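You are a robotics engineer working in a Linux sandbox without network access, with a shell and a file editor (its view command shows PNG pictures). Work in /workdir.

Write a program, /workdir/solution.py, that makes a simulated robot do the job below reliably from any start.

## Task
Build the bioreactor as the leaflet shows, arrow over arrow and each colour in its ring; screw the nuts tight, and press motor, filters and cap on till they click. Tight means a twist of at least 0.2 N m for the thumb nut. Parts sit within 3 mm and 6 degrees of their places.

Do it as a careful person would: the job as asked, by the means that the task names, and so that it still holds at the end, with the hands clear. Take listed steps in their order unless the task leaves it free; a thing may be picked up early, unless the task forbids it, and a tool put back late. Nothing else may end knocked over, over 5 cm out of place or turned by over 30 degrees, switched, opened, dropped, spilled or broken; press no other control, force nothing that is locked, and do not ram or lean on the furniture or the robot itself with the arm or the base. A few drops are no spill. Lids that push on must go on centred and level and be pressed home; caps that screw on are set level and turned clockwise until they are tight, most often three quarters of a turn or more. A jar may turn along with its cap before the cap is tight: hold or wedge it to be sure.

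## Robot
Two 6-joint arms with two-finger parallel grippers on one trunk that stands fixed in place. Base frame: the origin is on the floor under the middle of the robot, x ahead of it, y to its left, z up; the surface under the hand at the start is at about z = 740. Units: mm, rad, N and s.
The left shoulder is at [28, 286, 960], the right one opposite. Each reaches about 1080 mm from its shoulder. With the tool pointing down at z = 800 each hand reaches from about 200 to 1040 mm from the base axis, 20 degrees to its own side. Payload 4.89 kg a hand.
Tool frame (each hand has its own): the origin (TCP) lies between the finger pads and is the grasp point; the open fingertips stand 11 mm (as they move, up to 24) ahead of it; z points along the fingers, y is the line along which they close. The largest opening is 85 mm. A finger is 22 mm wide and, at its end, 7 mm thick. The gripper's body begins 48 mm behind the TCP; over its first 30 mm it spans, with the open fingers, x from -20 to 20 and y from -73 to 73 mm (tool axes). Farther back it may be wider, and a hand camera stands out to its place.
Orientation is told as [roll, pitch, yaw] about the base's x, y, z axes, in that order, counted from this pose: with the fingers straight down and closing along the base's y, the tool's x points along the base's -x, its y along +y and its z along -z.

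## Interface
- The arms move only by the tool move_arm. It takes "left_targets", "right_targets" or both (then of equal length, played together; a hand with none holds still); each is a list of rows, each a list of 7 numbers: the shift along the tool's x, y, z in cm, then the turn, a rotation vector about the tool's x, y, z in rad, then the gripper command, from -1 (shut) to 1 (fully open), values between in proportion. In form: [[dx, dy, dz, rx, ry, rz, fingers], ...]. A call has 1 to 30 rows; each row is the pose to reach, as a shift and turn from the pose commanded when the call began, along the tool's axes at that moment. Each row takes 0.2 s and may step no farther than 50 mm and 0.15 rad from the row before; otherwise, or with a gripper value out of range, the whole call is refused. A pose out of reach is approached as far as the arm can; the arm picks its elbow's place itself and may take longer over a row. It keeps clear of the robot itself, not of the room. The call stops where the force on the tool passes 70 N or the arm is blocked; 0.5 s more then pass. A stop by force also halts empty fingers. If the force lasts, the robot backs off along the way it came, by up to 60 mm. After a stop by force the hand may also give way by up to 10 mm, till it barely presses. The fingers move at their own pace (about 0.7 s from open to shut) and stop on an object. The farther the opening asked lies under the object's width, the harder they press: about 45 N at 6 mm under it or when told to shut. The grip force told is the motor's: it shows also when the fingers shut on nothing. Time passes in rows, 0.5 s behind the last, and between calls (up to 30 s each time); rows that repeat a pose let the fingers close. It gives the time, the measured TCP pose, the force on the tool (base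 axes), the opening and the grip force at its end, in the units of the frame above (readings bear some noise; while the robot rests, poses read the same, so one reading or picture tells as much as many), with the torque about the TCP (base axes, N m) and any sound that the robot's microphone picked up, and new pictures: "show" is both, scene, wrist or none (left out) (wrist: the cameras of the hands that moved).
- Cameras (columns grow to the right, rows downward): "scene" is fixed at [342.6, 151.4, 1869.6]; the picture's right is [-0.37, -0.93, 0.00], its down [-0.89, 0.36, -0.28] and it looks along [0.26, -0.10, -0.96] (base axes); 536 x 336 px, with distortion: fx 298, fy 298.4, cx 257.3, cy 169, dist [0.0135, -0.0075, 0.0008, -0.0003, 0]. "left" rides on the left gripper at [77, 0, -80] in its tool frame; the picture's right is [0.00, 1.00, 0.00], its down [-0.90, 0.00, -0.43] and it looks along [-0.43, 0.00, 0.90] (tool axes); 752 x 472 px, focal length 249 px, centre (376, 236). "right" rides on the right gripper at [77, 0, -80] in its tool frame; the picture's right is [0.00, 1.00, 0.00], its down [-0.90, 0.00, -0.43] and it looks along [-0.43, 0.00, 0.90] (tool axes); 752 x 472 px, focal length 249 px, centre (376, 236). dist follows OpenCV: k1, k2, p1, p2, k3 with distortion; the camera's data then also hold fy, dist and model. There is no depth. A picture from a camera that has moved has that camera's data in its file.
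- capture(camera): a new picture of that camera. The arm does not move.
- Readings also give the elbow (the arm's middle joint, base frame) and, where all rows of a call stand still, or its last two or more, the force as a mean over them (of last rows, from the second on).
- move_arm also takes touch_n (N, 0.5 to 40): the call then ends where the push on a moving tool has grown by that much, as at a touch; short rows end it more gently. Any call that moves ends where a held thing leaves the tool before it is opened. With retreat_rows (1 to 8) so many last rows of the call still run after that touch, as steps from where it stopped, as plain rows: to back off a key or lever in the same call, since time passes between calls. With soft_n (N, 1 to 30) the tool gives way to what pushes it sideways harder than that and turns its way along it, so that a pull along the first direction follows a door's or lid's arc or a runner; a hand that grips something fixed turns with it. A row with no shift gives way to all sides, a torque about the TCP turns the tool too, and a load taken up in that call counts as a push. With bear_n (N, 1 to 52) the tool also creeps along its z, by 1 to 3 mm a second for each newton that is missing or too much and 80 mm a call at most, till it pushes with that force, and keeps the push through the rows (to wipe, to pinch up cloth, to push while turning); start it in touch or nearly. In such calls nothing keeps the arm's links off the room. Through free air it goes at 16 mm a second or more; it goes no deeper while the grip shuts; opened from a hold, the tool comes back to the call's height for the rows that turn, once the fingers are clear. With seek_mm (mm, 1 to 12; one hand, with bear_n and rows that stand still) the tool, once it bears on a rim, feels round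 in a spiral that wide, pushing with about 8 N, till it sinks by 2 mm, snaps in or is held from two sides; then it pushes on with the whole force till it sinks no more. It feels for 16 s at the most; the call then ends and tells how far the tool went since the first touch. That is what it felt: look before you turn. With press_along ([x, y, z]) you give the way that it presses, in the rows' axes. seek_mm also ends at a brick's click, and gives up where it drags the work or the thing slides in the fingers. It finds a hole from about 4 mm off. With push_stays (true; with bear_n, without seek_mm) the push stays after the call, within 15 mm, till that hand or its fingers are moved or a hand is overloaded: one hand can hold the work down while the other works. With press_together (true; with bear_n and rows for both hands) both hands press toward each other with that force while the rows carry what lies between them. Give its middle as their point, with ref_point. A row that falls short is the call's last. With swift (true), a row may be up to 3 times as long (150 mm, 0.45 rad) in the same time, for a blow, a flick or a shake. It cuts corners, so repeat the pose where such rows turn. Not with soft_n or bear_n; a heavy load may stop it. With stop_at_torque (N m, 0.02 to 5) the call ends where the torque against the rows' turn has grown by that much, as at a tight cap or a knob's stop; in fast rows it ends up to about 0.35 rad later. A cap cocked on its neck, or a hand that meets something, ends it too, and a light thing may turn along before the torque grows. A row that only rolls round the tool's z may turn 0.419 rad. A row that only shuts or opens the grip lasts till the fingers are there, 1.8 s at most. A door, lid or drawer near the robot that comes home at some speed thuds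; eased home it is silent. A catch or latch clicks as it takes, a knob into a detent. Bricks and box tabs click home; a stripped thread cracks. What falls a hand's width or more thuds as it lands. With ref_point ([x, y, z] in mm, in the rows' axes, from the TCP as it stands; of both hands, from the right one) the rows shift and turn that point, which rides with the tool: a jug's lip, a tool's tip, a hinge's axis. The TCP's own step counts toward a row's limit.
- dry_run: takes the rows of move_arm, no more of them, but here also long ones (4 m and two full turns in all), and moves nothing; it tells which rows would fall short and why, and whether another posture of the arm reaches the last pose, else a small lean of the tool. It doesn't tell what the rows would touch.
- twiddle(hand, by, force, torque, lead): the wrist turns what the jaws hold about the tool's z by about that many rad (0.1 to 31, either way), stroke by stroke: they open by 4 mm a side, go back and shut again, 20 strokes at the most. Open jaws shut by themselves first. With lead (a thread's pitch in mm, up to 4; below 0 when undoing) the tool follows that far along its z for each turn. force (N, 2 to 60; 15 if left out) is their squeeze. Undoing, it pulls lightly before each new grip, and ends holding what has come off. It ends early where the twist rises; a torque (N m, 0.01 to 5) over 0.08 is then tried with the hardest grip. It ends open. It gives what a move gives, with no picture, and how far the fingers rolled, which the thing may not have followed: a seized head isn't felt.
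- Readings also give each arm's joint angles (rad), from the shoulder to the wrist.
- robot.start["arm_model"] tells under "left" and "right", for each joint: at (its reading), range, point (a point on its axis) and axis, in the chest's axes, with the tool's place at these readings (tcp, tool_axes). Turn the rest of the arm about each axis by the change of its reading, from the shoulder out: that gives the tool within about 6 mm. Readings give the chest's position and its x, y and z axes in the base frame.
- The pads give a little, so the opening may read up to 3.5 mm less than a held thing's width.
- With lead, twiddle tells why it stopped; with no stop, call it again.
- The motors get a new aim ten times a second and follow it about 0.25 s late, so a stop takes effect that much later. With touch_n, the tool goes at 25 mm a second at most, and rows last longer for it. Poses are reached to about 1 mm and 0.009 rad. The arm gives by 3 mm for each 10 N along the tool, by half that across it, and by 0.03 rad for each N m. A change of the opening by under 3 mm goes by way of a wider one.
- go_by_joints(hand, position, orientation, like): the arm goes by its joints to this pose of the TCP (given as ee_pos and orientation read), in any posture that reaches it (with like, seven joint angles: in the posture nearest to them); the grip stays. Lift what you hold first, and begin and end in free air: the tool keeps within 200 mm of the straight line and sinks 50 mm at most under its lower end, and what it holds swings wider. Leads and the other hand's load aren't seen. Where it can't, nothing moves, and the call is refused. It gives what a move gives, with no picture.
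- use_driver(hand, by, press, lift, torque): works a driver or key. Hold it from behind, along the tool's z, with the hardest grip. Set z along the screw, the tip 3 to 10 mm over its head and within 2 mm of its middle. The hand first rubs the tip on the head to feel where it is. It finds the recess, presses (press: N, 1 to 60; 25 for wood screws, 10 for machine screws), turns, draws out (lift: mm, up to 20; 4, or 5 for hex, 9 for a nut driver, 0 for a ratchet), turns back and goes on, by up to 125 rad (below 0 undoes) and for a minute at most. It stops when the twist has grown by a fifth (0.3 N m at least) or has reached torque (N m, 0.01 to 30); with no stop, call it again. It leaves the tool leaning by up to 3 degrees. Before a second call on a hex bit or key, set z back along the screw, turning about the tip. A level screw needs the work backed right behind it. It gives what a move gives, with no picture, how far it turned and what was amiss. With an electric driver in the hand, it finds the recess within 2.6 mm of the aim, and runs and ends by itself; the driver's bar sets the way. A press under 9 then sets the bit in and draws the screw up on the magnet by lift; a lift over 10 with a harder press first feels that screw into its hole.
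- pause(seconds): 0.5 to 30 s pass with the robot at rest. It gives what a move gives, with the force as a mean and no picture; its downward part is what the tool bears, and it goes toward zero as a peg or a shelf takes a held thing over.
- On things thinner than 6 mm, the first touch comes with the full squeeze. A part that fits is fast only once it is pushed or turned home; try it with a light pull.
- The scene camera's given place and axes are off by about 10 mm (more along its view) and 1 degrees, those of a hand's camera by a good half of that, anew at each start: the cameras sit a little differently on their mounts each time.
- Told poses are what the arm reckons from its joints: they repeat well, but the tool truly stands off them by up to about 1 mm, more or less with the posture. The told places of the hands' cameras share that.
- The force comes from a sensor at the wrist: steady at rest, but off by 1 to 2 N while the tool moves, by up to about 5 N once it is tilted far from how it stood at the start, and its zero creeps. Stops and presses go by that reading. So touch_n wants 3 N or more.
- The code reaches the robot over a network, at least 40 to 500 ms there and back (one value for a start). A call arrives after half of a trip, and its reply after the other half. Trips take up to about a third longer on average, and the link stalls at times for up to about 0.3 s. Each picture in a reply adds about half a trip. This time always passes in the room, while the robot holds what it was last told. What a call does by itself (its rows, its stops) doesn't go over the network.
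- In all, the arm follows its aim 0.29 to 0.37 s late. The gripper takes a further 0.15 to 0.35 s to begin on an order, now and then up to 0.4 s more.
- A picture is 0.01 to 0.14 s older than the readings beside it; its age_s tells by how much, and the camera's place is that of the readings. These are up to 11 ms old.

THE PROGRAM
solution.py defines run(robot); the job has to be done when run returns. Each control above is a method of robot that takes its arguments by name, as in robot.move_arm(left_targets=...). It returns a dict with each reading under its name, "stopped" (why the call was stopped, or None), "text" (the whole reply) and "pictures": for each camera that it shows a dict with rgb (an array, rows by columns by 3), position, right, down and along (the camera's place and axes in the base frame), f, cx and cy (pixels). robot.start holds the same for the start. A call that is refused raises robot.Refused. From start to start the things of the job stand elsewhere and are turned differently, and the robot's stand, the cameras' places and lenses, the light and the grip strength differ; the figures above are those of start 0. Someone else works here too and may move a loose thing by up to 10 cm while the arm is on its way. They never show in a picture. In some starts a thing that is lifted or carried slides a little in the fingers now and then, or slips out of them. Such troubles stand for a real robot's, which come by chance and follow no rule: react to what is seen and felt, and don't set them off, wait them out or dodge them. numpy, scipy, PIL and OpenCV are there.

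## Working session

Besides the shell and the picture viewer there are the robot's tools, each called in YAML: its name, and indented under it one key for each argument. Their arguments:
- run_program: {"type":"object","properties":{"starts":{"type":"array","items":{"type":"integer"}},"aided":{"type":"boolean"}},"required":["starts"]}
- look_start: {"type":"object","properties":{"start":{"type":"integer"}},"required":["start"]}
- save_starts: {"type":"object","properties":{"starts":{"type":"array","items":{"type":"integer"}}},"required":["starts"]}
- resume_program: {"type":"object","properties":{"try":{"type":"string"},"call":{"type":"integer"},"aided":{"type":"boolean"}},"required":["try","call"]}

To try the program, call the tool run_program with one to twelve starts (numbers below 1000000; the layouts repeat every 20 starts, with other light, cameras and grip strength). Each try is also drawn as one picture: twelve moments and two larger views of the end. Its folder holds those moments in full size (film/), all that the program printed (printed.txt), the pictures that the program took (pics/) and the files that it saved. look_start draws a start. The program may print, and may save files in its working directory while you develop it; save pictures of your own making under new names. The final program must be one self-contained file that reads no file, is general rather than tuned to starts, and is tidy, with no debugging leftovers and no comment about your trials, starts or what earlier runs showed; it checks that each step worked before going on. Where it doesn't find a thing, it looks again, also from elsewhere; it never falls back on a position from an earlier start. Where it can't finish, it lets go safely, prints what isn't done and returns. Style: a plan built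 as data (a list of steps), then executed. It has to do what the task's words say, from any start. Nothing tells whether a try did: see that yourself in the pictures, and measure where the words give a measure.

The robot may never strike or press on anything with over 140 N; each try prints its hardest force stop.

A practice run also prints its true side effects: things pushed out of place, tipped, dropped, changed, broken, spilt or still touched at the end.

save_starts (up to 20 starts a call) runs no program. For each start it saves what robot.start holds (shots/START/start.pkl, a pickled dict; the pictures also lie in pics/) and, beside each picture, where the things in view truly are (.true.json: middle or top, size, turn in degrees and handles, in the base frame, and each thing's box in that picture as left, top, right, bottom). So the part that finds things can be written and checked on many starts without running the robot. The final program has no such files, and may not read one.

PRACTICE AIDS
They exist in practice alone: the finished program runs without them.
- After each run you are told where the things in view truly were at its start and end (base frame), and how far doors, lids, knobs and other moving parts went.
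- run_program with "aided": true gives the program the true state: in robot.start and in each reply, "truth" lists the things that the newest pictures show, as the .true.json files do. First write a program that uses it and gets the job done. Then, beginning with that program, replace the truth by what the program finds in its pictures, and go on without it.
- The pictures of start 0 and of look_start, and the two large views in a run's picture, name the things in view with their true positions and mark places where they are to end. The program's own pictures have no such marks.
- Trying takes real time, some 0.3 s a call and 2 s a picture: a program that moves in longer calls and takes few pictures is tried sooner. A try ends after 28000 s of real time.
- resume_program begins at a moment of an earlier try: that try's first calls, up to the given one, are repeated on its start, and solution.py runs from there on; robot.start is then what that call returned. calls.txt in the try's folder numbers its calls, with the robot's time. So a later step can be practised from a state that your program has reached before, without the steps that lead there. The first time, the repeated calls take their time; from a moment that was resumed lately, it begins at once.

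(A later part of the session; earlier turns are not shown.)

run_program:
  starts: [39,34,20,21,22,25,26,27,29,30,32,33]

```text
start 39: the program ran to its end; ended at 1348 s after 421 calls; force stops 0; side effects: none; picture: runs/018_start39/film.png
truly, at the start (base frame, mm): bioreactor stand middle [701.0, 43.0, 809.0], turned 93.0 degrees; base bottle middle [487.0, -146.0, 776.0], turned -178.0 degrees; antifoam bottle middle [571.0, -233.0, 776.0], turned -179.0 degrees; glucose bottle middle [664.0, -386.0, 776.0], turned -119.0 degrees; culture vessel middle [553.0, 462.0, 785.0], turned -150.0 degrees; vessel gasket middle [554.0, 278.0, 746.0], turned -81.0 degrees; head plate middle [758.0, 366.0, 753.0], turned -176.0 degrees; acidity probe middle [820.0, -193.0, 827.0], turned -56.0 degrees; oxygen probe middle [849.0, -235.0, 827.0], turned -56.0 degrees; temperature probe middle [877.0, -276.0, 827.0], turned -56.0 degrees; gas sparger middle [905.0, -317.0, 820.0], turned -56.0 degrees; sampling pipe middle [944.0, -291.0, 826.0], turned -56.0 degrees; exhaust condenser middle [914.0, -245.0, 869.0], turned -56.0 degrees; stirrer shaft middle [586.0, -465.0, 804.0], turned 48.0 degrees; thumb nut middle [517.0, 68.0, 748.0], turned -136.0 degrees; thumb nut middle [556.0, -128.0, 748.0], turned 15.0 degrees
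truly, at the end (base frame, mm): bioreactor stand middle [701.0, 43.0, 809.0], turned 93.0 degrees; base bottle middle [747.0, 141.0, 800.0], turned -105.0 degrees; antifoam bottle middle [699.0, 138.0, 800.0], turned -156.0 degrees; glucose bottle middle [651.0, 136.0, 800.0], turned 39.0 degrees; culture vessel middle [704.0, 12.0, 809.0], turned 164.0 degrees; head plate middle [705.0, 13.0, 870.0], turned 93.0 degrees; acidity probe middle [738.0, -4.0, 848.0], turned -88.0 degrees; oxygen probe middle [736.0, 34.0, 848.0], turned -8.0 degrees; temperature probe middle [703.0, 52.0, 848.0], turned -40.0 degrees; gas sparger middle [706.0, -25.0, 841.0], turned 3.0 degrees; sampling pipe middle [671.0, 31.0, 847.0], turned -67.0 degrees; exhaust condenser middle [672.0, -7.0, 890.0], turned -28.0 degrees; stirrer shaft middle [704.0, 13.0, 849.0], turned 91.0 degrees; thumb nut middle [743.0, 74.0, 872.0], turned 104.0 degrees; thumb nut middle [749.0, -44.0, 873.0], turned 8.0 degrees; thumb nut middle [633.0, 9.0, 873.0], turned 111.0 degrees
green bottle: the green bottle slipped
The bioreactor is built.

start 34: the program ran to its end; ended at 1166 s after 389 calls; force stops 0; side effects: none; picture: runs/018_start34/film.png
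truly, at the start (base frame, mm): bioreactor stand middle [712.0, 34.0, 809.0], turned 86.0 degrees; base bottle middle [547.0, -162.0, 776.0], turned 59.0 degrees; antifoam bottle middle [500.0, 54.0, 776.0], turned -173.0 degrees; glucose bottle middle [567.0, -298.0, 776.0], turned -74.0 degrees; culture vessel middle [579.0, 464.0, 785.0], turned -78.0 degrees; vessel gasket middle [567.0, 272.0, 746.0], turned 117.0 degrees; head plate middle [756.0, 350.0, 753.0], turned -90.0 degrees; acidity probe middle [733.0, -153.0, 827.0], turned -86.0 degrees; oxygen probe middle [737.0, -203.0, 827.0], turned -86.0 degrees; temperature probe middle [740.0, -253.0, 827.0], turned -86.0 degrees; gas sparger middle [743.0, -303.0, 820.0], turned -86.0 degrees; sampling pipe middle [791.0, -300.0, 826.0], turned -86.0 degrees; exhaust condenser middle [787.0, -245.0, 869.0], turned -86.0 degrees; stirrer shaft middle [509.0, -337.0, 804.0], turned -85.0 degrees; thumb nut middle [685.0, 199.0, 748.0], turned -119.0 degrees; thumb nut middle [452.0, -35.0, 748.0], turned 112.0 degrees
truly, at the end (base frame, mm): bioreactor stand middle [712.0, 34.0, 809.0], turned 86.0 degrees; base bottle middle [769.0, 127.0, 800.0], turned 125.0 degrees; antifoam bottle middle [721.0, 130.0, 800.0], turned -157.0 degrees; glucose bottle middle [673.0, 133.0, 800.0], turned -79.0 degrees; culture vessel middle [711.0, 4.0, 809.0], turned -122.0 degrees; head plate middle [712.0, 5.0, 870.0], turned 86.0 degrees; acidity probe middle [743.0, -16.0, 848.0], turned -135.0 degrees; oxygen probe middle [746.0, 21.0, 848.0], turned -14.0 degrees; temperature probe middle [714.0, 43.0, 848.0], turned -44.0 degrees; gas sparger middle [709.0, -33.0, 841.0], turned -4.0 degrees; sampling pipe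 middle [680.0, 26.0, 847.0], turned -60.0 degrees; exhaust condenser middle [677.0, -12.0, 890.0], turned -64.0 degrees; stirrer shaft middle [711.0, 5.0, 849.0], turned -49.0 degrees; thumb nut middle [640.0, 9.0, 873.0], turned -42.0 degrees; thumb nut middle [757.0, 60.0, 872.0], turned -29.0 degrees; thumb nut middle [749.0, -58.0, 873.0], turned -111.0 degrees
The bioreactor is built.

start 20: the program ran to its end; ended at 1100 s after 395 calls; force stops 0; side effects: none; picture: runs/018_start20/film.png
truly, at the start (base frame, mm): bioreactor stand middle [707.0, -41.0, 809.0], turned 12.0 degrees; base bottle middle [532.0, -232.0, 776.0], turned 20.0 degrees; antifoam bottle middle [661.0, -438.0, 776.0], turned 104.0 degrees; glucose bottle middle [696.0, -541.0, 776.0], turned 49.0 degrees; culture vessel middle [558.0, 380.0, 785.0], turned 147.0 degrees; vessel gasket middle [582.0, 165.0, 746.0], turned -102.0 degrees; head plate middle [759.0, 352.0, 753.0], turned -86.0 degrees; acidity probe middle [760.0, -240.0, 827.0], turned -89.0 degrees; oxygen probe middle [761.0, -290.0, 827.0], turned -89.0 degrees; temperature probe middle [762.0, -340.0, 827.0], turned -89.0 degrees; gas sparger middle [763.0, -390.0, 820.0], turned -89.0 degrees; sampling pipe middle [811.0, -389.0, 826.0], turned -89.0 degrees; exhaust condenser middle [810.0, -334.0, 869.0], turned -89.0 degrees; stirrer shaft middle [498.0, -301.0, 804.0], turned 167.0 degrees; thumb nut middle [473.0, 236.0, 748.0], turned 176.0 degrees; thumb nut middle [488.0, -86.0, 748.0], turned -98.0 degrees
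truly, at the end (base frame, mm): bioreactor stand middle [707.0, -41.0, 809.0], turned 12.0 degrees; base bottle middle [812.0, -70.0, 800.0], turned -58.0 degrees; antifoam bottle middle [802.0, -23.0, 800.0], turned 136.0 degrees; glucose bottle middle [791.0, 24.0, 800.0], turned 161.0 degrees; culture vessel middle [678.0, -50.0, 809.0], turned 99.0 degrees; head plate middle [679.0, -49.0, 870.0], turned 12.0 degrees; acidity probe middle [667.0, -86.0, 848.0], turned -16.0 degrees; oxygen probe middle [704.0, -77.0, 848.0], turned -88.0 degrees; temperature probe middle [715.0, -41.0, 848.0], turned -118.0 degrees; gas sparger middle [641.0, -57.0, 841.0], turned -78.0 degrees; sampling pipe middle [690.0, -12.0, 847.0], turned 42.0 degrees; exhaust condenser middle [653.0, -21.0, 890.0], turned -138.0 degrees; stirrer shaft middle [678.0, -49.0, 849.0], turned -170.0 degrees; thumb nut middle [663.0, 21.0, 873.0], turned 116.0 degrees; thumb nut middle [629.0, -102.0, 873.0], turned -157.0 degrees; thumb nut middle [744.0, -78.0, 872.0], turned 102.0 degrees
The bioreactor is built.

start 21: the program ran to its end; ended at 1203 s after 413 calls; force stops 0; side effects: none; picture: runs/018_start21/film.png
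truly, at the start (base frame, mm): bioreactor stand middle [780.0, 17.0, 809.0], turned -88.0 degrees; base bottle middle [622.0, -78.0, 776.0], turned -101.0 degrees; antifoam bottle middle [717.0, -468.0, 776.0], turned 34.0 degrees; glucose bottle middle [613.0, -237.0, 776.0], turned 123.0 degrees; culture vessel middle [561.0, 437.0, 785.0], turned 102.0 degrees; vessel gasket middle [659.0, 232.0, 746.0], turned -87.0 degrees; head plate middle [752.0, 445.0, 753.0], turned 4.0 degrees; acidity probe middle [844.0, -177.0, 827.0], turned -76.0 degrees; oxygen probe middle [856.0, -226.0, 827.0], turned -76.0 degrees; temperature probe middle [868.0, -274.0, 827.0], turned -76.0 degrees; gas sparger middle [881.0, -323.0, 820.0], turned -76.0 degrees; sampling pipe middle [927.0, -311.0, 826.0], turned -76.0 degrees; exhaust condenser middle [914.0, -258.0, 869.0], turned -76.0 degrees; stirrer shaft middle [599.0, -313.0, 804.0], turned 37.0 degrees; thumb nut middle [849.0, 211.0, 748.0], turned -28.0 degrees; thumb nut middle [628.0, 12.0, 748.0], turned -111.0 degrees
truly, at the end (base frame, mm): bioreactor stand middle [780.0, 17.0, 809.0], turned -88.0 degrees; base bottle middle [734.0, -81.0, 800.0], turned -88.0 degrees; antifoam bottle middle [782.0, -78.0, 800.0], turned 56.0 degrees; glucose bottle middle [829.0, -76.0, 800.0], turned 95.0 degrees; culture vessel middle [777.0, 47.0, 809.0], turned 55.0 degrees; head plate middle [776.0, 47.0, 870.0], turned -88.0 degrees; acidity probe middle [742.0, 65.0, 848.0], turned -108.0 degrees; oxygen probe middle [744.0, 27.0, 848.0], turned -8.0 degrees; temperature probe middle [778.0, 9.0, 848.0], turned -38.0 degrees; gas sparger middle [775.0, 85.0, 841.0], turned 2.0 degrees; sampling pipe middle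 [810.0, 30.0, 847.0], turned -161.0 degrees; exhaust condenser middle [808.0, 67.0, 890.0], turned -48.0 degrees; stirrer shaft middle [776.0, 47.0, 849.0], turned 59.0 degrees; thumb nut middle [848.0, 50.0, 873.0], turned -81.0 degrees; thumb nut middle [738.0, -13.0, 872.0], turned 111.0 degrees; thumb nut middle [733.0, 105.0, 872.0], turned -126.0 degrees
vessel: the vessel slipped
The bioreactor is built.

start 22: the program ran to its end; ended at 1278 s after 452 calls; force stops 0; side effects: none; picture: runs/018_start22/film.png
truly, at the start (base frame, mm): bioreactor stand middle [733.0, -39.0, 809.0], turned -84.0 degrees; base bottle middle [496.0, 50.0, 776.0], turned -120.0 degrees; antifoam bottle middle [627.0, -462.0, 776.0], turned 79.0 degrees; glucose bottle middle [502.0, -192.0, 776.0], turned -172.0 degrees; culture vessel middle [545.0, 365.0, 785.0], turned -90.0 degrees; vessel gasket middle [553.0, 221.0, 746.0], turned -88.0 degrees; head plate middle [739.0, 266.0, 753.0], turned -96.0 degrees; acidity probe middle [741.0, -255.0, 827.0], turned -90.0 degrees; oxygen probe middle [741.0, -305.0, 827.0], turned -90.0 degrees; temperature probe middle [741.0, -355.0, 827.0], turned -90.0 degrees; gas sparger middle [741.0, -405.0, 820.0], turned -90.0 degrees; sampling pipe middle [789.0, -405.0, 826.0], turned -90.0 degrees; exhaust condenser middle [789.0, -350.0, 869.0], turned -90.0 degrees; stirrer shaft middle [861.0, -253.0, 804.0], turned -140.0 degrees; thumb nut middle [555.0, -57.0, 748.0], turned 64.0 degrees; thumb nut middle [579.0, 63.0, 748.0], turned -46.0 degrees
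truly, at the end (base frame, mm): bioreactor stand middle [733.0, -39.0, 809.0], turned -84.0 degrees; base bottle middle [694.0, -140.0, 800.0], turned -124.0 degrees; antifoam bottle middle [742.0, -135.0, 800.0], turned 89.0 degrees; glucose bottle middle [789.0, -130.0, 800.0], turned -176.0 degrees; culture vessel middle [729.0, -10.0, 809.0], turned -130.0 degrees; head plate middle [729.0, -10.0, 870.0], turned -84.0 degrees; acidity probe middle [695.0, 5.0, 848.0], turned -114.0 degrees; oxygen probe middle [699.0, -32.0, 848.0], turned -4.0 degrees; temperature probe middle [733.0, -48.0, 848.0], turned -38.0 degrees; gas sparger middle [726.0, 28.0, 841.0], turned 5.0 degrees; sampling pipe middle [764.0, -25.0, 847.0], turned -55.0 degrees; exhaust condenser middle [760.0, 12.0, 890.0], turned -44.0 degrees; stirrer shaft middle [729.0, -10.0, 849.0], turned -115.0 degrees; thumb nut middle [693.0, -73.0, 872.0], turned -22.0 degrees; thumb nut middle [800.0, -2.0, 873.0], turned -92.0 degrees; thumb nut middle [681.0, 45.0, 873.0], turned -7.0 degrees
yellow bottle: the yellow bottle slipped
vessel: the vessel slipped
motor: the motor slipped
The bioreactor is built.

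start 25: the program ran to its end; ended at 1129 s after 387 calls; force stops 0; side effects: none; picture: runs/018_start25/film.png
truly, at the start (base frame, mm): bioreactor stand middle [715.0, -60.0, 809.0], turned -91.0 degrees; base bottle middle [533.0, -161.0, 776.0], turned -117.0 degrees; antifoam bottle middle [647.0, -429.0, 776.0], turned -85.0 degrees; glucose bottle middle [525.0, -385.0, 776.0], turned -65.0 degrees; culture vessel middle [558.0, 432.0, 785.0], turned -90.0 degrees; vessel gasket middle [562.0, 229.0, 746.0], turned -77.0 degrees; head plate middle [743.0, 204.0, 753.0], turned -90.0 degrees; acidity probe middle [733.0, -262.0, 827.0], turned -89.0 degrees; oxygen probe middle [734.0, -312.0, 827.0], turned -89.0 degrees; temperature probe middle [734.0, -362.0, 827.0], turned -89.0 degrees; gas sparger middle [735.0, -412.0, 820.0], turned -89.0 degrees; sampling pipe middle [783.0, -412.0, 826.0], turned -89.0 degrees; exhaust condenser middle [782.0, -357.0, 869.0], turned -89.0 degrees; stirrer shaft middle [860.0, -143.0, 804.0], turned 69.0 degrees; thumb nut middle [526.0, 108.0, 748.0], turned 112.0 degrees; thumb nut middle [568.0, -273.0, 748.0], turned 101.0 degrees
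truly, at the end (base frame, mm): bioreactor stand middle [715.0, -60.0, 809.0], turned -91.0 degrees; base bottle middle [663.0, -154.0, 800.0], turned -99.0 degrees; antifoam bottle middle [711.0, -155.0, 800.0], turned -76.0 degrees; glucose bottle middle [759.0, -157.0, 800.0], turned -46.0 degrees; culture vessel middle [715.0, -30.0, 809.0], turned -132.0 degrees; vessel gasket middle [716.0, -31.0, 852.0], turned -97.0 degrees; head plate middle [715.0, -31.0, 870.0], turned -91.0 degrees; acidity probe middle [682.0, -11.0, 848.0], turned -121.0 degrees; oxygen probe middle [681.0, -49.0, 848.0], turned -12.0 degrees; temperature probe middle [713.0, -69.0, 848.0], turned -42.0 degrees; sampling pipe middle [747.0, -50.0, 847.0], turned -62.0 degrees; stirrer shaft middle [715.0, -30.0, 849.0], turned 77.0 degrees; thumb nut middle [786.0, -32.0, 873.0], turned 52.0 degrees; thumb nut middle [674.0, 30.0, 873.0], turned 98.0 degrees; thumb nut middle [671.0, -88.0, 872.0], turned 81.0 degrees; stirrer motor middle [715.0, -30.0, 929.0], turned -23.0 degrees
The bioreactor is built.

start 26: the program ran to its end; ended at 1146 s after 387 calls; force stops 0; side effects: none; picture: runs/018_start26/film.png
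truly, at the start (base frame, mm): bioreactor stand middle [643.0, -15.0, 809.0], turned -98.0 degrees; base bottle middle [478.0, -116.0, 776.0], turned -79.0 degrees; antifoam bottle middle [417.0, -297.0, 776.0], turned 80.0 degrees; glucose bottle middle [471.0, -291.0, 776.0], turned -9.0 degrees; culture vessel middle [541.0, 463.0, 785.0], turned 5.0 degrees; vessel gasket middle [439.0, 231.0, 746.0], turned -80.0 degrees; head plate middle [650.0, 253.0, 753.0], turned -180.0 degrees; acidity probe middle [641.0, -205.0, 827.0], turned -90.0 degrees; oxygen probe middle [641.0, -255.0, 827.0], turned -90.0 degrees; temperature probe middle [641.0, -305.0, 827.0], turned -90.0 degrees; gas sparger middle [641.0, -355.0, 820.0], turned -90.0 degrees; sampling pipe middle [689.0, -355.0, 826.0], turned -90.0 degrees; exhaust condenser middle [689.0, -300.0, 869.0], turned -90.0 degrees; stirrer shaft middle [839.0, -233.0, 804.0], turned -156.0 degrees; thumb nut middle [395.0, -81.0, 748.0], turned 134.0 degrees; thumb nut middle [498.0, -1.0, 748.0], turned -30.0 degrees
truly, at the end (base frame, mm): bioreactor stand middle [643.0, -15.0, 809.0], turned -98.0 degrees; base bottle middle [581.0, -104.0, 800.0], turned -77.0 degrees; antifoam bottle middle [628.0, -110.0, 800.0], turned 72.0 degrees; glucose bottle middle [677.0, -117.0, 800.0], turned -7.0 degrees; culture vessel middle [646.0, 14.0, 809.0], turned -42.0 degrees; vessel gasket middle [645.0, 14.0, 852.0], turned -97.0 degrees; head plate middle [646.0, 14.0, 870.0], turned -98.0 degrees; acidity probe middle [616.0, 37.0, 848.0], turned -138.0 degrees; oxygen probe middle [610.0, -1.0, 848.0], turned -18.0 degrees; temperature probe middle [640.0, -23.0, 848.0], turned -48.0 degrees; sampling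 pipe middle [676.0, -9.0, 847.0], turned -68.0 degrees; exhaust condenser middle [681.0, 29.0, 890.0], turned -67.0 degrees; stirrer shaft middle [646.0, 14.0, 849.0], turned -134.0 degrees; thumb nut middle [597.0, -38.0, 873.0], turned 35.0 degrees; thumb nut middle [717.0, 5.0, 873.0], turned -109.0 degrees; thumb nut middle [613.0, 79.0, 873.0], turned 144.0 degrees
The bioreactor is built.

start 27: the program ran to its end; ended at 1211 s after 410 calls; force stops 0; side effects: none; picture: runs/018_start27/film.png
truly, at the start (base frame, mm): bioreactor stand middle [723.0, 20.0, 809.0], turned -87.0 degrees; base bottle middle [579.0, -341.0, 776.0], turned 170.0 degrees; antifoam bottle middle [596.0, -481.0, 776.0], turned 164.0 degrees; glucose bottle middle [517.0, -297.0, 776.0], turned -1.0 degrees; culture vessel middle [544.0, 463.0, 785.0], turned -92.0 degrees; vessel gasket middle [540.0, 278.0, 746.0], turned -163.0 degrees; head plate middle [754.0, 304.0, 753.0], turned 73.0 degrees; acidity probe middle [833.0, -220.0, 827.0], turned -76.0 degrees; oxygen probe middle [845.0, -269.0, 827.0], turned -76.0 degrees; temperature probe middle [858.0, -317.0, 827.0], turned -75.0 degrees; gas sparger middle [870.0, -365.0, 820.0], turned -75.0 degrees; sampling pipe middle [917.0, -353.0, 826.0], turned -75.0 degrees; exhaust condenser middle [903.0, -300.0, 869.0], turned -75.0 degrees; stirrer shaft middle [873.0, -79.0, 804.0], turned -39.0 degrees; thumb nut middle [533.0, -186.0, 748.0], turned -156.0 degrees; thumb nut middle [523.0, 103.0, 748.0], turned -16.0 degrees
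truly, at the end (base frame, mm): bioreactor stand middle [723.0, 19.0, 809.0], turned -87.0 degrees; base bottle middle [678.0, -79.0, 800.0], turned -147.0 degrees; antifoam bottle middle [727.0, -76.0, 800.0], turned -174.0 degrees; glucose bottle middle [774.0, -75.0, 800.0], turned 12.0 degrees; culture vessel middle [720.0, 50.0, 809.0], turned -127.0 degrees; head plate middle [720.0, 48.0, 870.0], turned -87.0 degrees; acidity probe middle [685.0, 66.0, 848.0], turned -108.0 degrees; oxygen probe middle [688.0, 28.0, 848.0], turned -7.0 degrees; temperature probe middle [722.0, 10.0, 848.0], turned -38.0 degrees; sampling pipe middle [754.0, 32.0, 847.0], turned -58.0 degrees; exhaust condenser middle [752.0, 69.0, 890.0], turned -37.0 degrees; stirrer shaft middle [720.0, 48.0, 849.0], turned -26.0 degrees; thumb nut middle [675.0, 106.0, 873.0], turned 141.0 degrees; thumb nut middle [681.0, -12.0, 872.0], turned -129.0 degrees; thumb nut middle [791.0, 53.0, 873.0], turned 62.0 degrees; stirrer motor middle [720.0, 48.0, 929.0], turned 41.0 degrees
nut 1: the nut 1 is not where it was
The bioreactor is built.

start 29: the program ran to its end; ended at 1164 s after 393 calls; force stops 0; side effects: none; picture: runs/018_start29/film.png
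truly, at the start (base frame, mm): bioreactor stand middle [660.0, 73.0, 809.0], turned 21.0 degrees; base bottle middle [625.0, -432.0, 776.0], turned 25.0 degrees; antifoam bottle middle [508.0, -215.0, 776.0], turned -172.0 degrees; glucose bottle middle [598.0, -356.0, 776.0], turned 87.0 degrees; culture vessel middle [534.0, 583.0, 785.0], turned 154.0 degrees; vessel gasket middle [517.0, 292.0, 746.0], turned -90.0 degrees; head plate middle [700.0, 380.0, 753.0], turned -167.0 degrees; acidity probe middle [680.0, -163.0, 827.0], turned -91.0 degrees; oxygen probe middle [679.0, -213.0, 827.0], turned -91.0 degrees; temperature probe middle [679.0, -263.0, 827.0], turned -91.0 degrees; gas sparger middle [678.0, -313.0, 820.0], turned -91.0 degrees; sampling pipe middle [726.0, -313.0, 826.0], turned -91.0 degrees; exhaust condenser middle [727.0, -258.0, 869.0], turned -91.0 degrees; stirrer shaft middle [748.0, -415.0, 804.0], turned 5.0 degrees; thumb nut middle [476.0, 177.0, 748.0], turned 174.0 degrees; thumb nut middle [510.0, 441.0, 748.0], turned 94.0 degrees
truly, at the end (base frame, mm): bioreactor stand middle [660.0, 73.0, 809.0], turned 21.0 degrees; base bottle middle [768.0, 61.0, 800.0], turned 7.0 degrees; antifoam bottle middle [751.0, 106.0, 800.0], turned -141.0 degrees; glucose bottle middle [733.0, 151.0, 800.0], turned -162.0 degrees; head plate middle [633.0, 60.0, 870.0], turned 22.0 degrees; acidity probe middle [627.0, 22.0, 848.0], turned -27.0 degrees; oxygen probe middle [662.0, 37.0, 848.0], turned -77.0 degrees; temperature probe middle [668.0, 74.0, 848.0], turned -108.0 degrees; gas sparger middle [597.0, 46.0, 841.0], turned -68.0 degrees; sampling pipe middle [638.0, 98.0, 847.0], turned 51.0 degrees; exhaust condenser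 middle [603.0, 84.0, 890.0], turned -129.0 degrees; stirrer shaft middle [632.0, 61.0, 849.0], turned 46.0 degrees; thumb nut middle [606.0, 127.0, 873.0], turned 119.0 degrees; thumb nut middle [592.0, 0.0, 873.0], turned 10.0 degrees; thumb nut middle [702.0, 43.0, 872.0], turned 102.0 degrees; stirrer motor middle [633.0, 61.0, 929.0], turned -38.0 degrees
The bioreactor is built.

start 30: the program ran to its end; ended at 1600 s after 476 calls; force stops 0; side effects: none; picture: runs/018_start30/film.png
truly, at the start (base frame, mm): bioreactor stand middle [814.0, 21.0, 809.0], turned 90.0 degrees; base bottle middle [855.0, -240.0, 776.0], turned 87.0 degrees; antifoam bottle middle [589.0, -416.0, 776.0], turned -14.0 degrees; glucose bottle middle [638.0, -554.0, 776.0], turned -42.0 degrees; culture vessel middle [632.0, 262.0, 785.0], turned -111.0 degrees; vessel gasket middle [632.0, -33.0, 746.0], turned 172.0 degrees; head plate middle [827.0, 283.0, 753.0], turned -177.0 degrees; acidity probe middle [829.0, -314.0, 827.0], turned -88.0 degrees; oxygen probe middle [830.0, -364.0, 827.0], turned -88.0 degrees; temperature probe middle [832.0, -414.0, 827.0], turned -88.0 degrees; gas sparger middle [833.0, -464.0, 820.0], turned -88.0 degrees; sampling pipe middle [881.0, -463.0, 826.0], turned -88.0 degrees; exhaust condenser middle [879.0, -408.0, 869.0], turned -88.0 degrees; stirrer shaft middle [946.0, -222.0, 804.0], turned -19.0 degrees; thumb nut middle [610.0, -218.0, 748.0], turned -71.0 degrees; thumb nut middle [673.0, -275.0, 748.0], turned -32.0 degrees
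truly, at the end (base frame, mm): bioreactor stand middle [814.0, 21.0, 809.0], turned 90.0 degrees; base bottle middle [865.0, 117.0, 800.0], turned -162.0 degrees; antifoam bottle middle [817.0, 116.0, 800.0], turned 26.0 degrees; glucose bottle middle [768.0, 116.0, 800.0], turned 8.0 degrees; culture vessel middle [816.0, -9.0, 809.0], turned -81.0 degrees; head plate middle [816.0, -9.0, 870.0], turned 90.0 degrees; acidity probe middle [849.0, -27.0, 848.0], turned -120.0 degrees; oxygen probe middle [849.0, 10.0, 848.0], turned 0.0 degrees; temperature probe middle [816.0, 29.0, 848.0], turned -40.0 degrees; gas sparger middle [816.0, -47.0, 841.0], turned 0.0 degrees; sampling pipe middle [783.0, 10.0, 847.0], turned -59.0 degrees; exhaust condenser middle [783.0, -28.0, 890.0], turned -50.0 degrees; stirrer shaft middle [816.0, -9.0, 849.0], turned -8.0 degrees; thumb nut middle [858.0, 50.0, 872.0], turned 154.0 degrees; thumb nut middle [745.0, -10.0, 873.0], turned -65.0 degrees; thumb nut middle [858.0, -68.0, 873.0], turned 167.0 degrees
gasket: the gasket slipped
gasket: the gasket slipped
head plate: the head plate does not go in
The bioreactor is built.

start 32: the program ran to its end; ended at 2192 s after 636 calls; force stops 0; side effects: none; picture: runs/018_start32/film.png
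truly, at the start (base frame, mm): bioreactor stand middle [612.0, -85.0, 809.0], turned -90.0 degrees; base bottle middle [469.0, -43.0, 776.0], turned 146.0 degrees; antifoam bottle middle [478.0, -196.0, 776.0], turned -81.0 degrees; glucose bottle middle [709.0, -504.0, 776.0], turned -177.0 degrees; culture vessel middle [477.0, 353.0, 785.0], turned 136.0 degrees; vessel gasket middle [476.0, 159.0, 746.0], turned -17.0 degrees; head plate middle [670.0, 228.0, 753.0], turned -88.0 degrees; acidity probe middle [653.0, -276.0, 827.0], turned -95.0 degrees; oxygen probe middle [648.0, -326.0, 827.0], turned -95.0 degrees; temperature probe middle [643.0, -376.0, 827.0], turned -95.0 degrees; gas sparger middle [638.0, -426.0, 820.0], turned -95.0 degrees; sampling pipe middle [686.0, -430.0, 826.0], turned -95.0 degrees; exhaust condenser middle [691.0, -376.0, 869.0], turned -95.0 degrees; stirrer shaft middle [789.0, -428.0, 804.0], turned 157.0 degrees; thumb nut middle [480.0, -136.0, 748.0], turned -138.0 degrees; thumb nut middle [751.0, -121.0, 748.0], turned 73.0 degrees
truly, at the end (base frame, mm): bioreactor stand middle [612.0, -85.0, 809.0], turned -90.0 degrees; base bottle middle [562.0, -182.0, 800.0], turned 146.0 degrees; antifoam bottle middle [610.0, -181.0, 800.0], turned -91.0 degrees; glucose bottle middle [658.0, -181.0, 800.0], turned -87.0 degrees; culture vessel middle [610.0, -56.0, 809.0], turned 106.0 degrees; head plate middle [611.0, -55.0, 870.0], turned -90.0 degrees; acidity probe middle [577.0, -36.0, 848.0], turned -131.0 degrees; oxygen probe middle [578.0, -75.0, 848.0], turned -11.0 degrees; temperature probe middle [611.0, -94.0, 848.0], turned -42.0 degrees; exhaust condenser middle [644.0, -37.0, 890.0], turned -60.0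 degrees; stirrer shaft middle [611.0, -56.0, 849.0], turned -173.0 degrees; thumb nut middle [569.0, -114.0, 872.0], turned 147.0 degrees; thumb nut middle [569.0, 4.0, 873.0], turned -45.0 degrees; thumb nut middle [682.0, -55.0, 873.0], turned -131.0 degrees; stirrer motor middle [611.0, -56.0, 929.0], turned -4.0 degrees; inlet filter middle [611.0, -17.0, 904.0], turned -35.0 degrees
air filter: the air filter had to be set down first
air filter: the air filter is nowhere to be seen
air filter: the air filter is nowhere to be seen
air filter: the air filter is nowhere to be seen
The bioreactor is built.

start 33: the program ran to its end; ended at 1126 s after 396 calls; force stops 0; side effects: none; picture: runs/018_start33/film.png
truly, at the start (base frame, mm): bioreactor stand middle [762.0, -135.0, 809.0], turned -90.0 degrees; base bottle middle [561.0, -544.0, 776.0], turned -85.0 degrees; antifoam bottle middle [591.0, -157.0, 776.0], turned 157.0 degrees; glucose bottle middle [633.0, -562.0, 776.0], turned -17.0 degrees; culture vessel middle [581.0, 311.0, 785.0], turned 153.0 degrees; vessel gasket middle [603.0, 73.0, 746.0], turned -92.0 degrees; head plate middle [786.0, 198.0, 753.0], turned 180.0 degrees; acidity probe middle [760.0, -381.0, 827.0], turned -88.0 degrees; oxygen probe middle [762.0, -431.0, 827.0], turned -88.0 degrees; temperature probe middle [763.0, -481.0, 827.0], turned -88.0 degrees; gas sparger middle [765.0, -531.0, 820.0], turned -88.0 degrees; sampling pipe middle [813.0, -530.0, 826.0], turned -88.0 degrees; exhaust condenser middle [811.0, -475.0, 869.0], turned -88.0 degrees; stirrer shaft middle [627.0, -275.0, 804.0], turned -140.0 degrees; thumb nut middle [872.0, 41.0, 748.0], turned -48.0 degrees; thumb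 nut middle [719.0, 37.0, 748.0], turned 5.0 degrees
truly, at the end (base frame, mm): bioreactor stand middle [762.0, -135.0, 809.0], turned -90.0 degrees; base bottle middle [712.0, -230.0, 800.0], turned -26.0 degrees; antifoam bottle middle [761.0, -231.0, 800.0], turned 147.0 degrees; glucose bottle middle [807.0, -231.0, 800.0], turned 12.0 degrees; culture vessel middle [761.0, -106.0, 809.0], turned 122.0 degrees; vessel gasket middle [761.0, -107.0, 852.0], turned -112.0 degrees; head plate middle [761.0, -105.0, 870.0], turned -90.0 degrees; acidity probe middle [727.0, -86.0, 848.0], turned -113.0 degrees; oxygen probe middle [728.0, -124.0, 848.0], turned -10.0 degrees; temperature probe middle [761.0, -144.0, 848.0], turned -40.0 degrees; gas sparger middle [760.0, -67.0, 841.0], turned 0.0 degrees; sampling pipe middle [794.0, -125.0, 847.0], turned -61.0 degrees; exhaust condenser middle [793.0, -87.0, 890.0], turned -40.0 degrees; stirrer shaft middle [760.0, -105.0, 849.0], turned -129.0 degrees; thumb nut middle [719.0, -164.0, 872.0], turned 152.0 degrees; thumb nut middle [719.0, -46.0, 873.0], turned -48.0 degrees
The bioreactor is built.
```

```bash
cd /workdir; ls; wc -l src/*.py; ls tries 2>/dev/null | tail -30
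```

```text
dev.py
devlog.py
ex.py
lg
lib0.py
mk.py
pics
runs
shots
solution.py
src
start0
tmp
tools.py
   14 src/a_head.py
  181 src/b_geom.py
  130 src/c_parts.py
  226 src/d_vision.py
  247 src/e_find.py
  184 src/f_hand.py
  250 src/g_plan.py
  514 src/h_build.py
 1746 total
```

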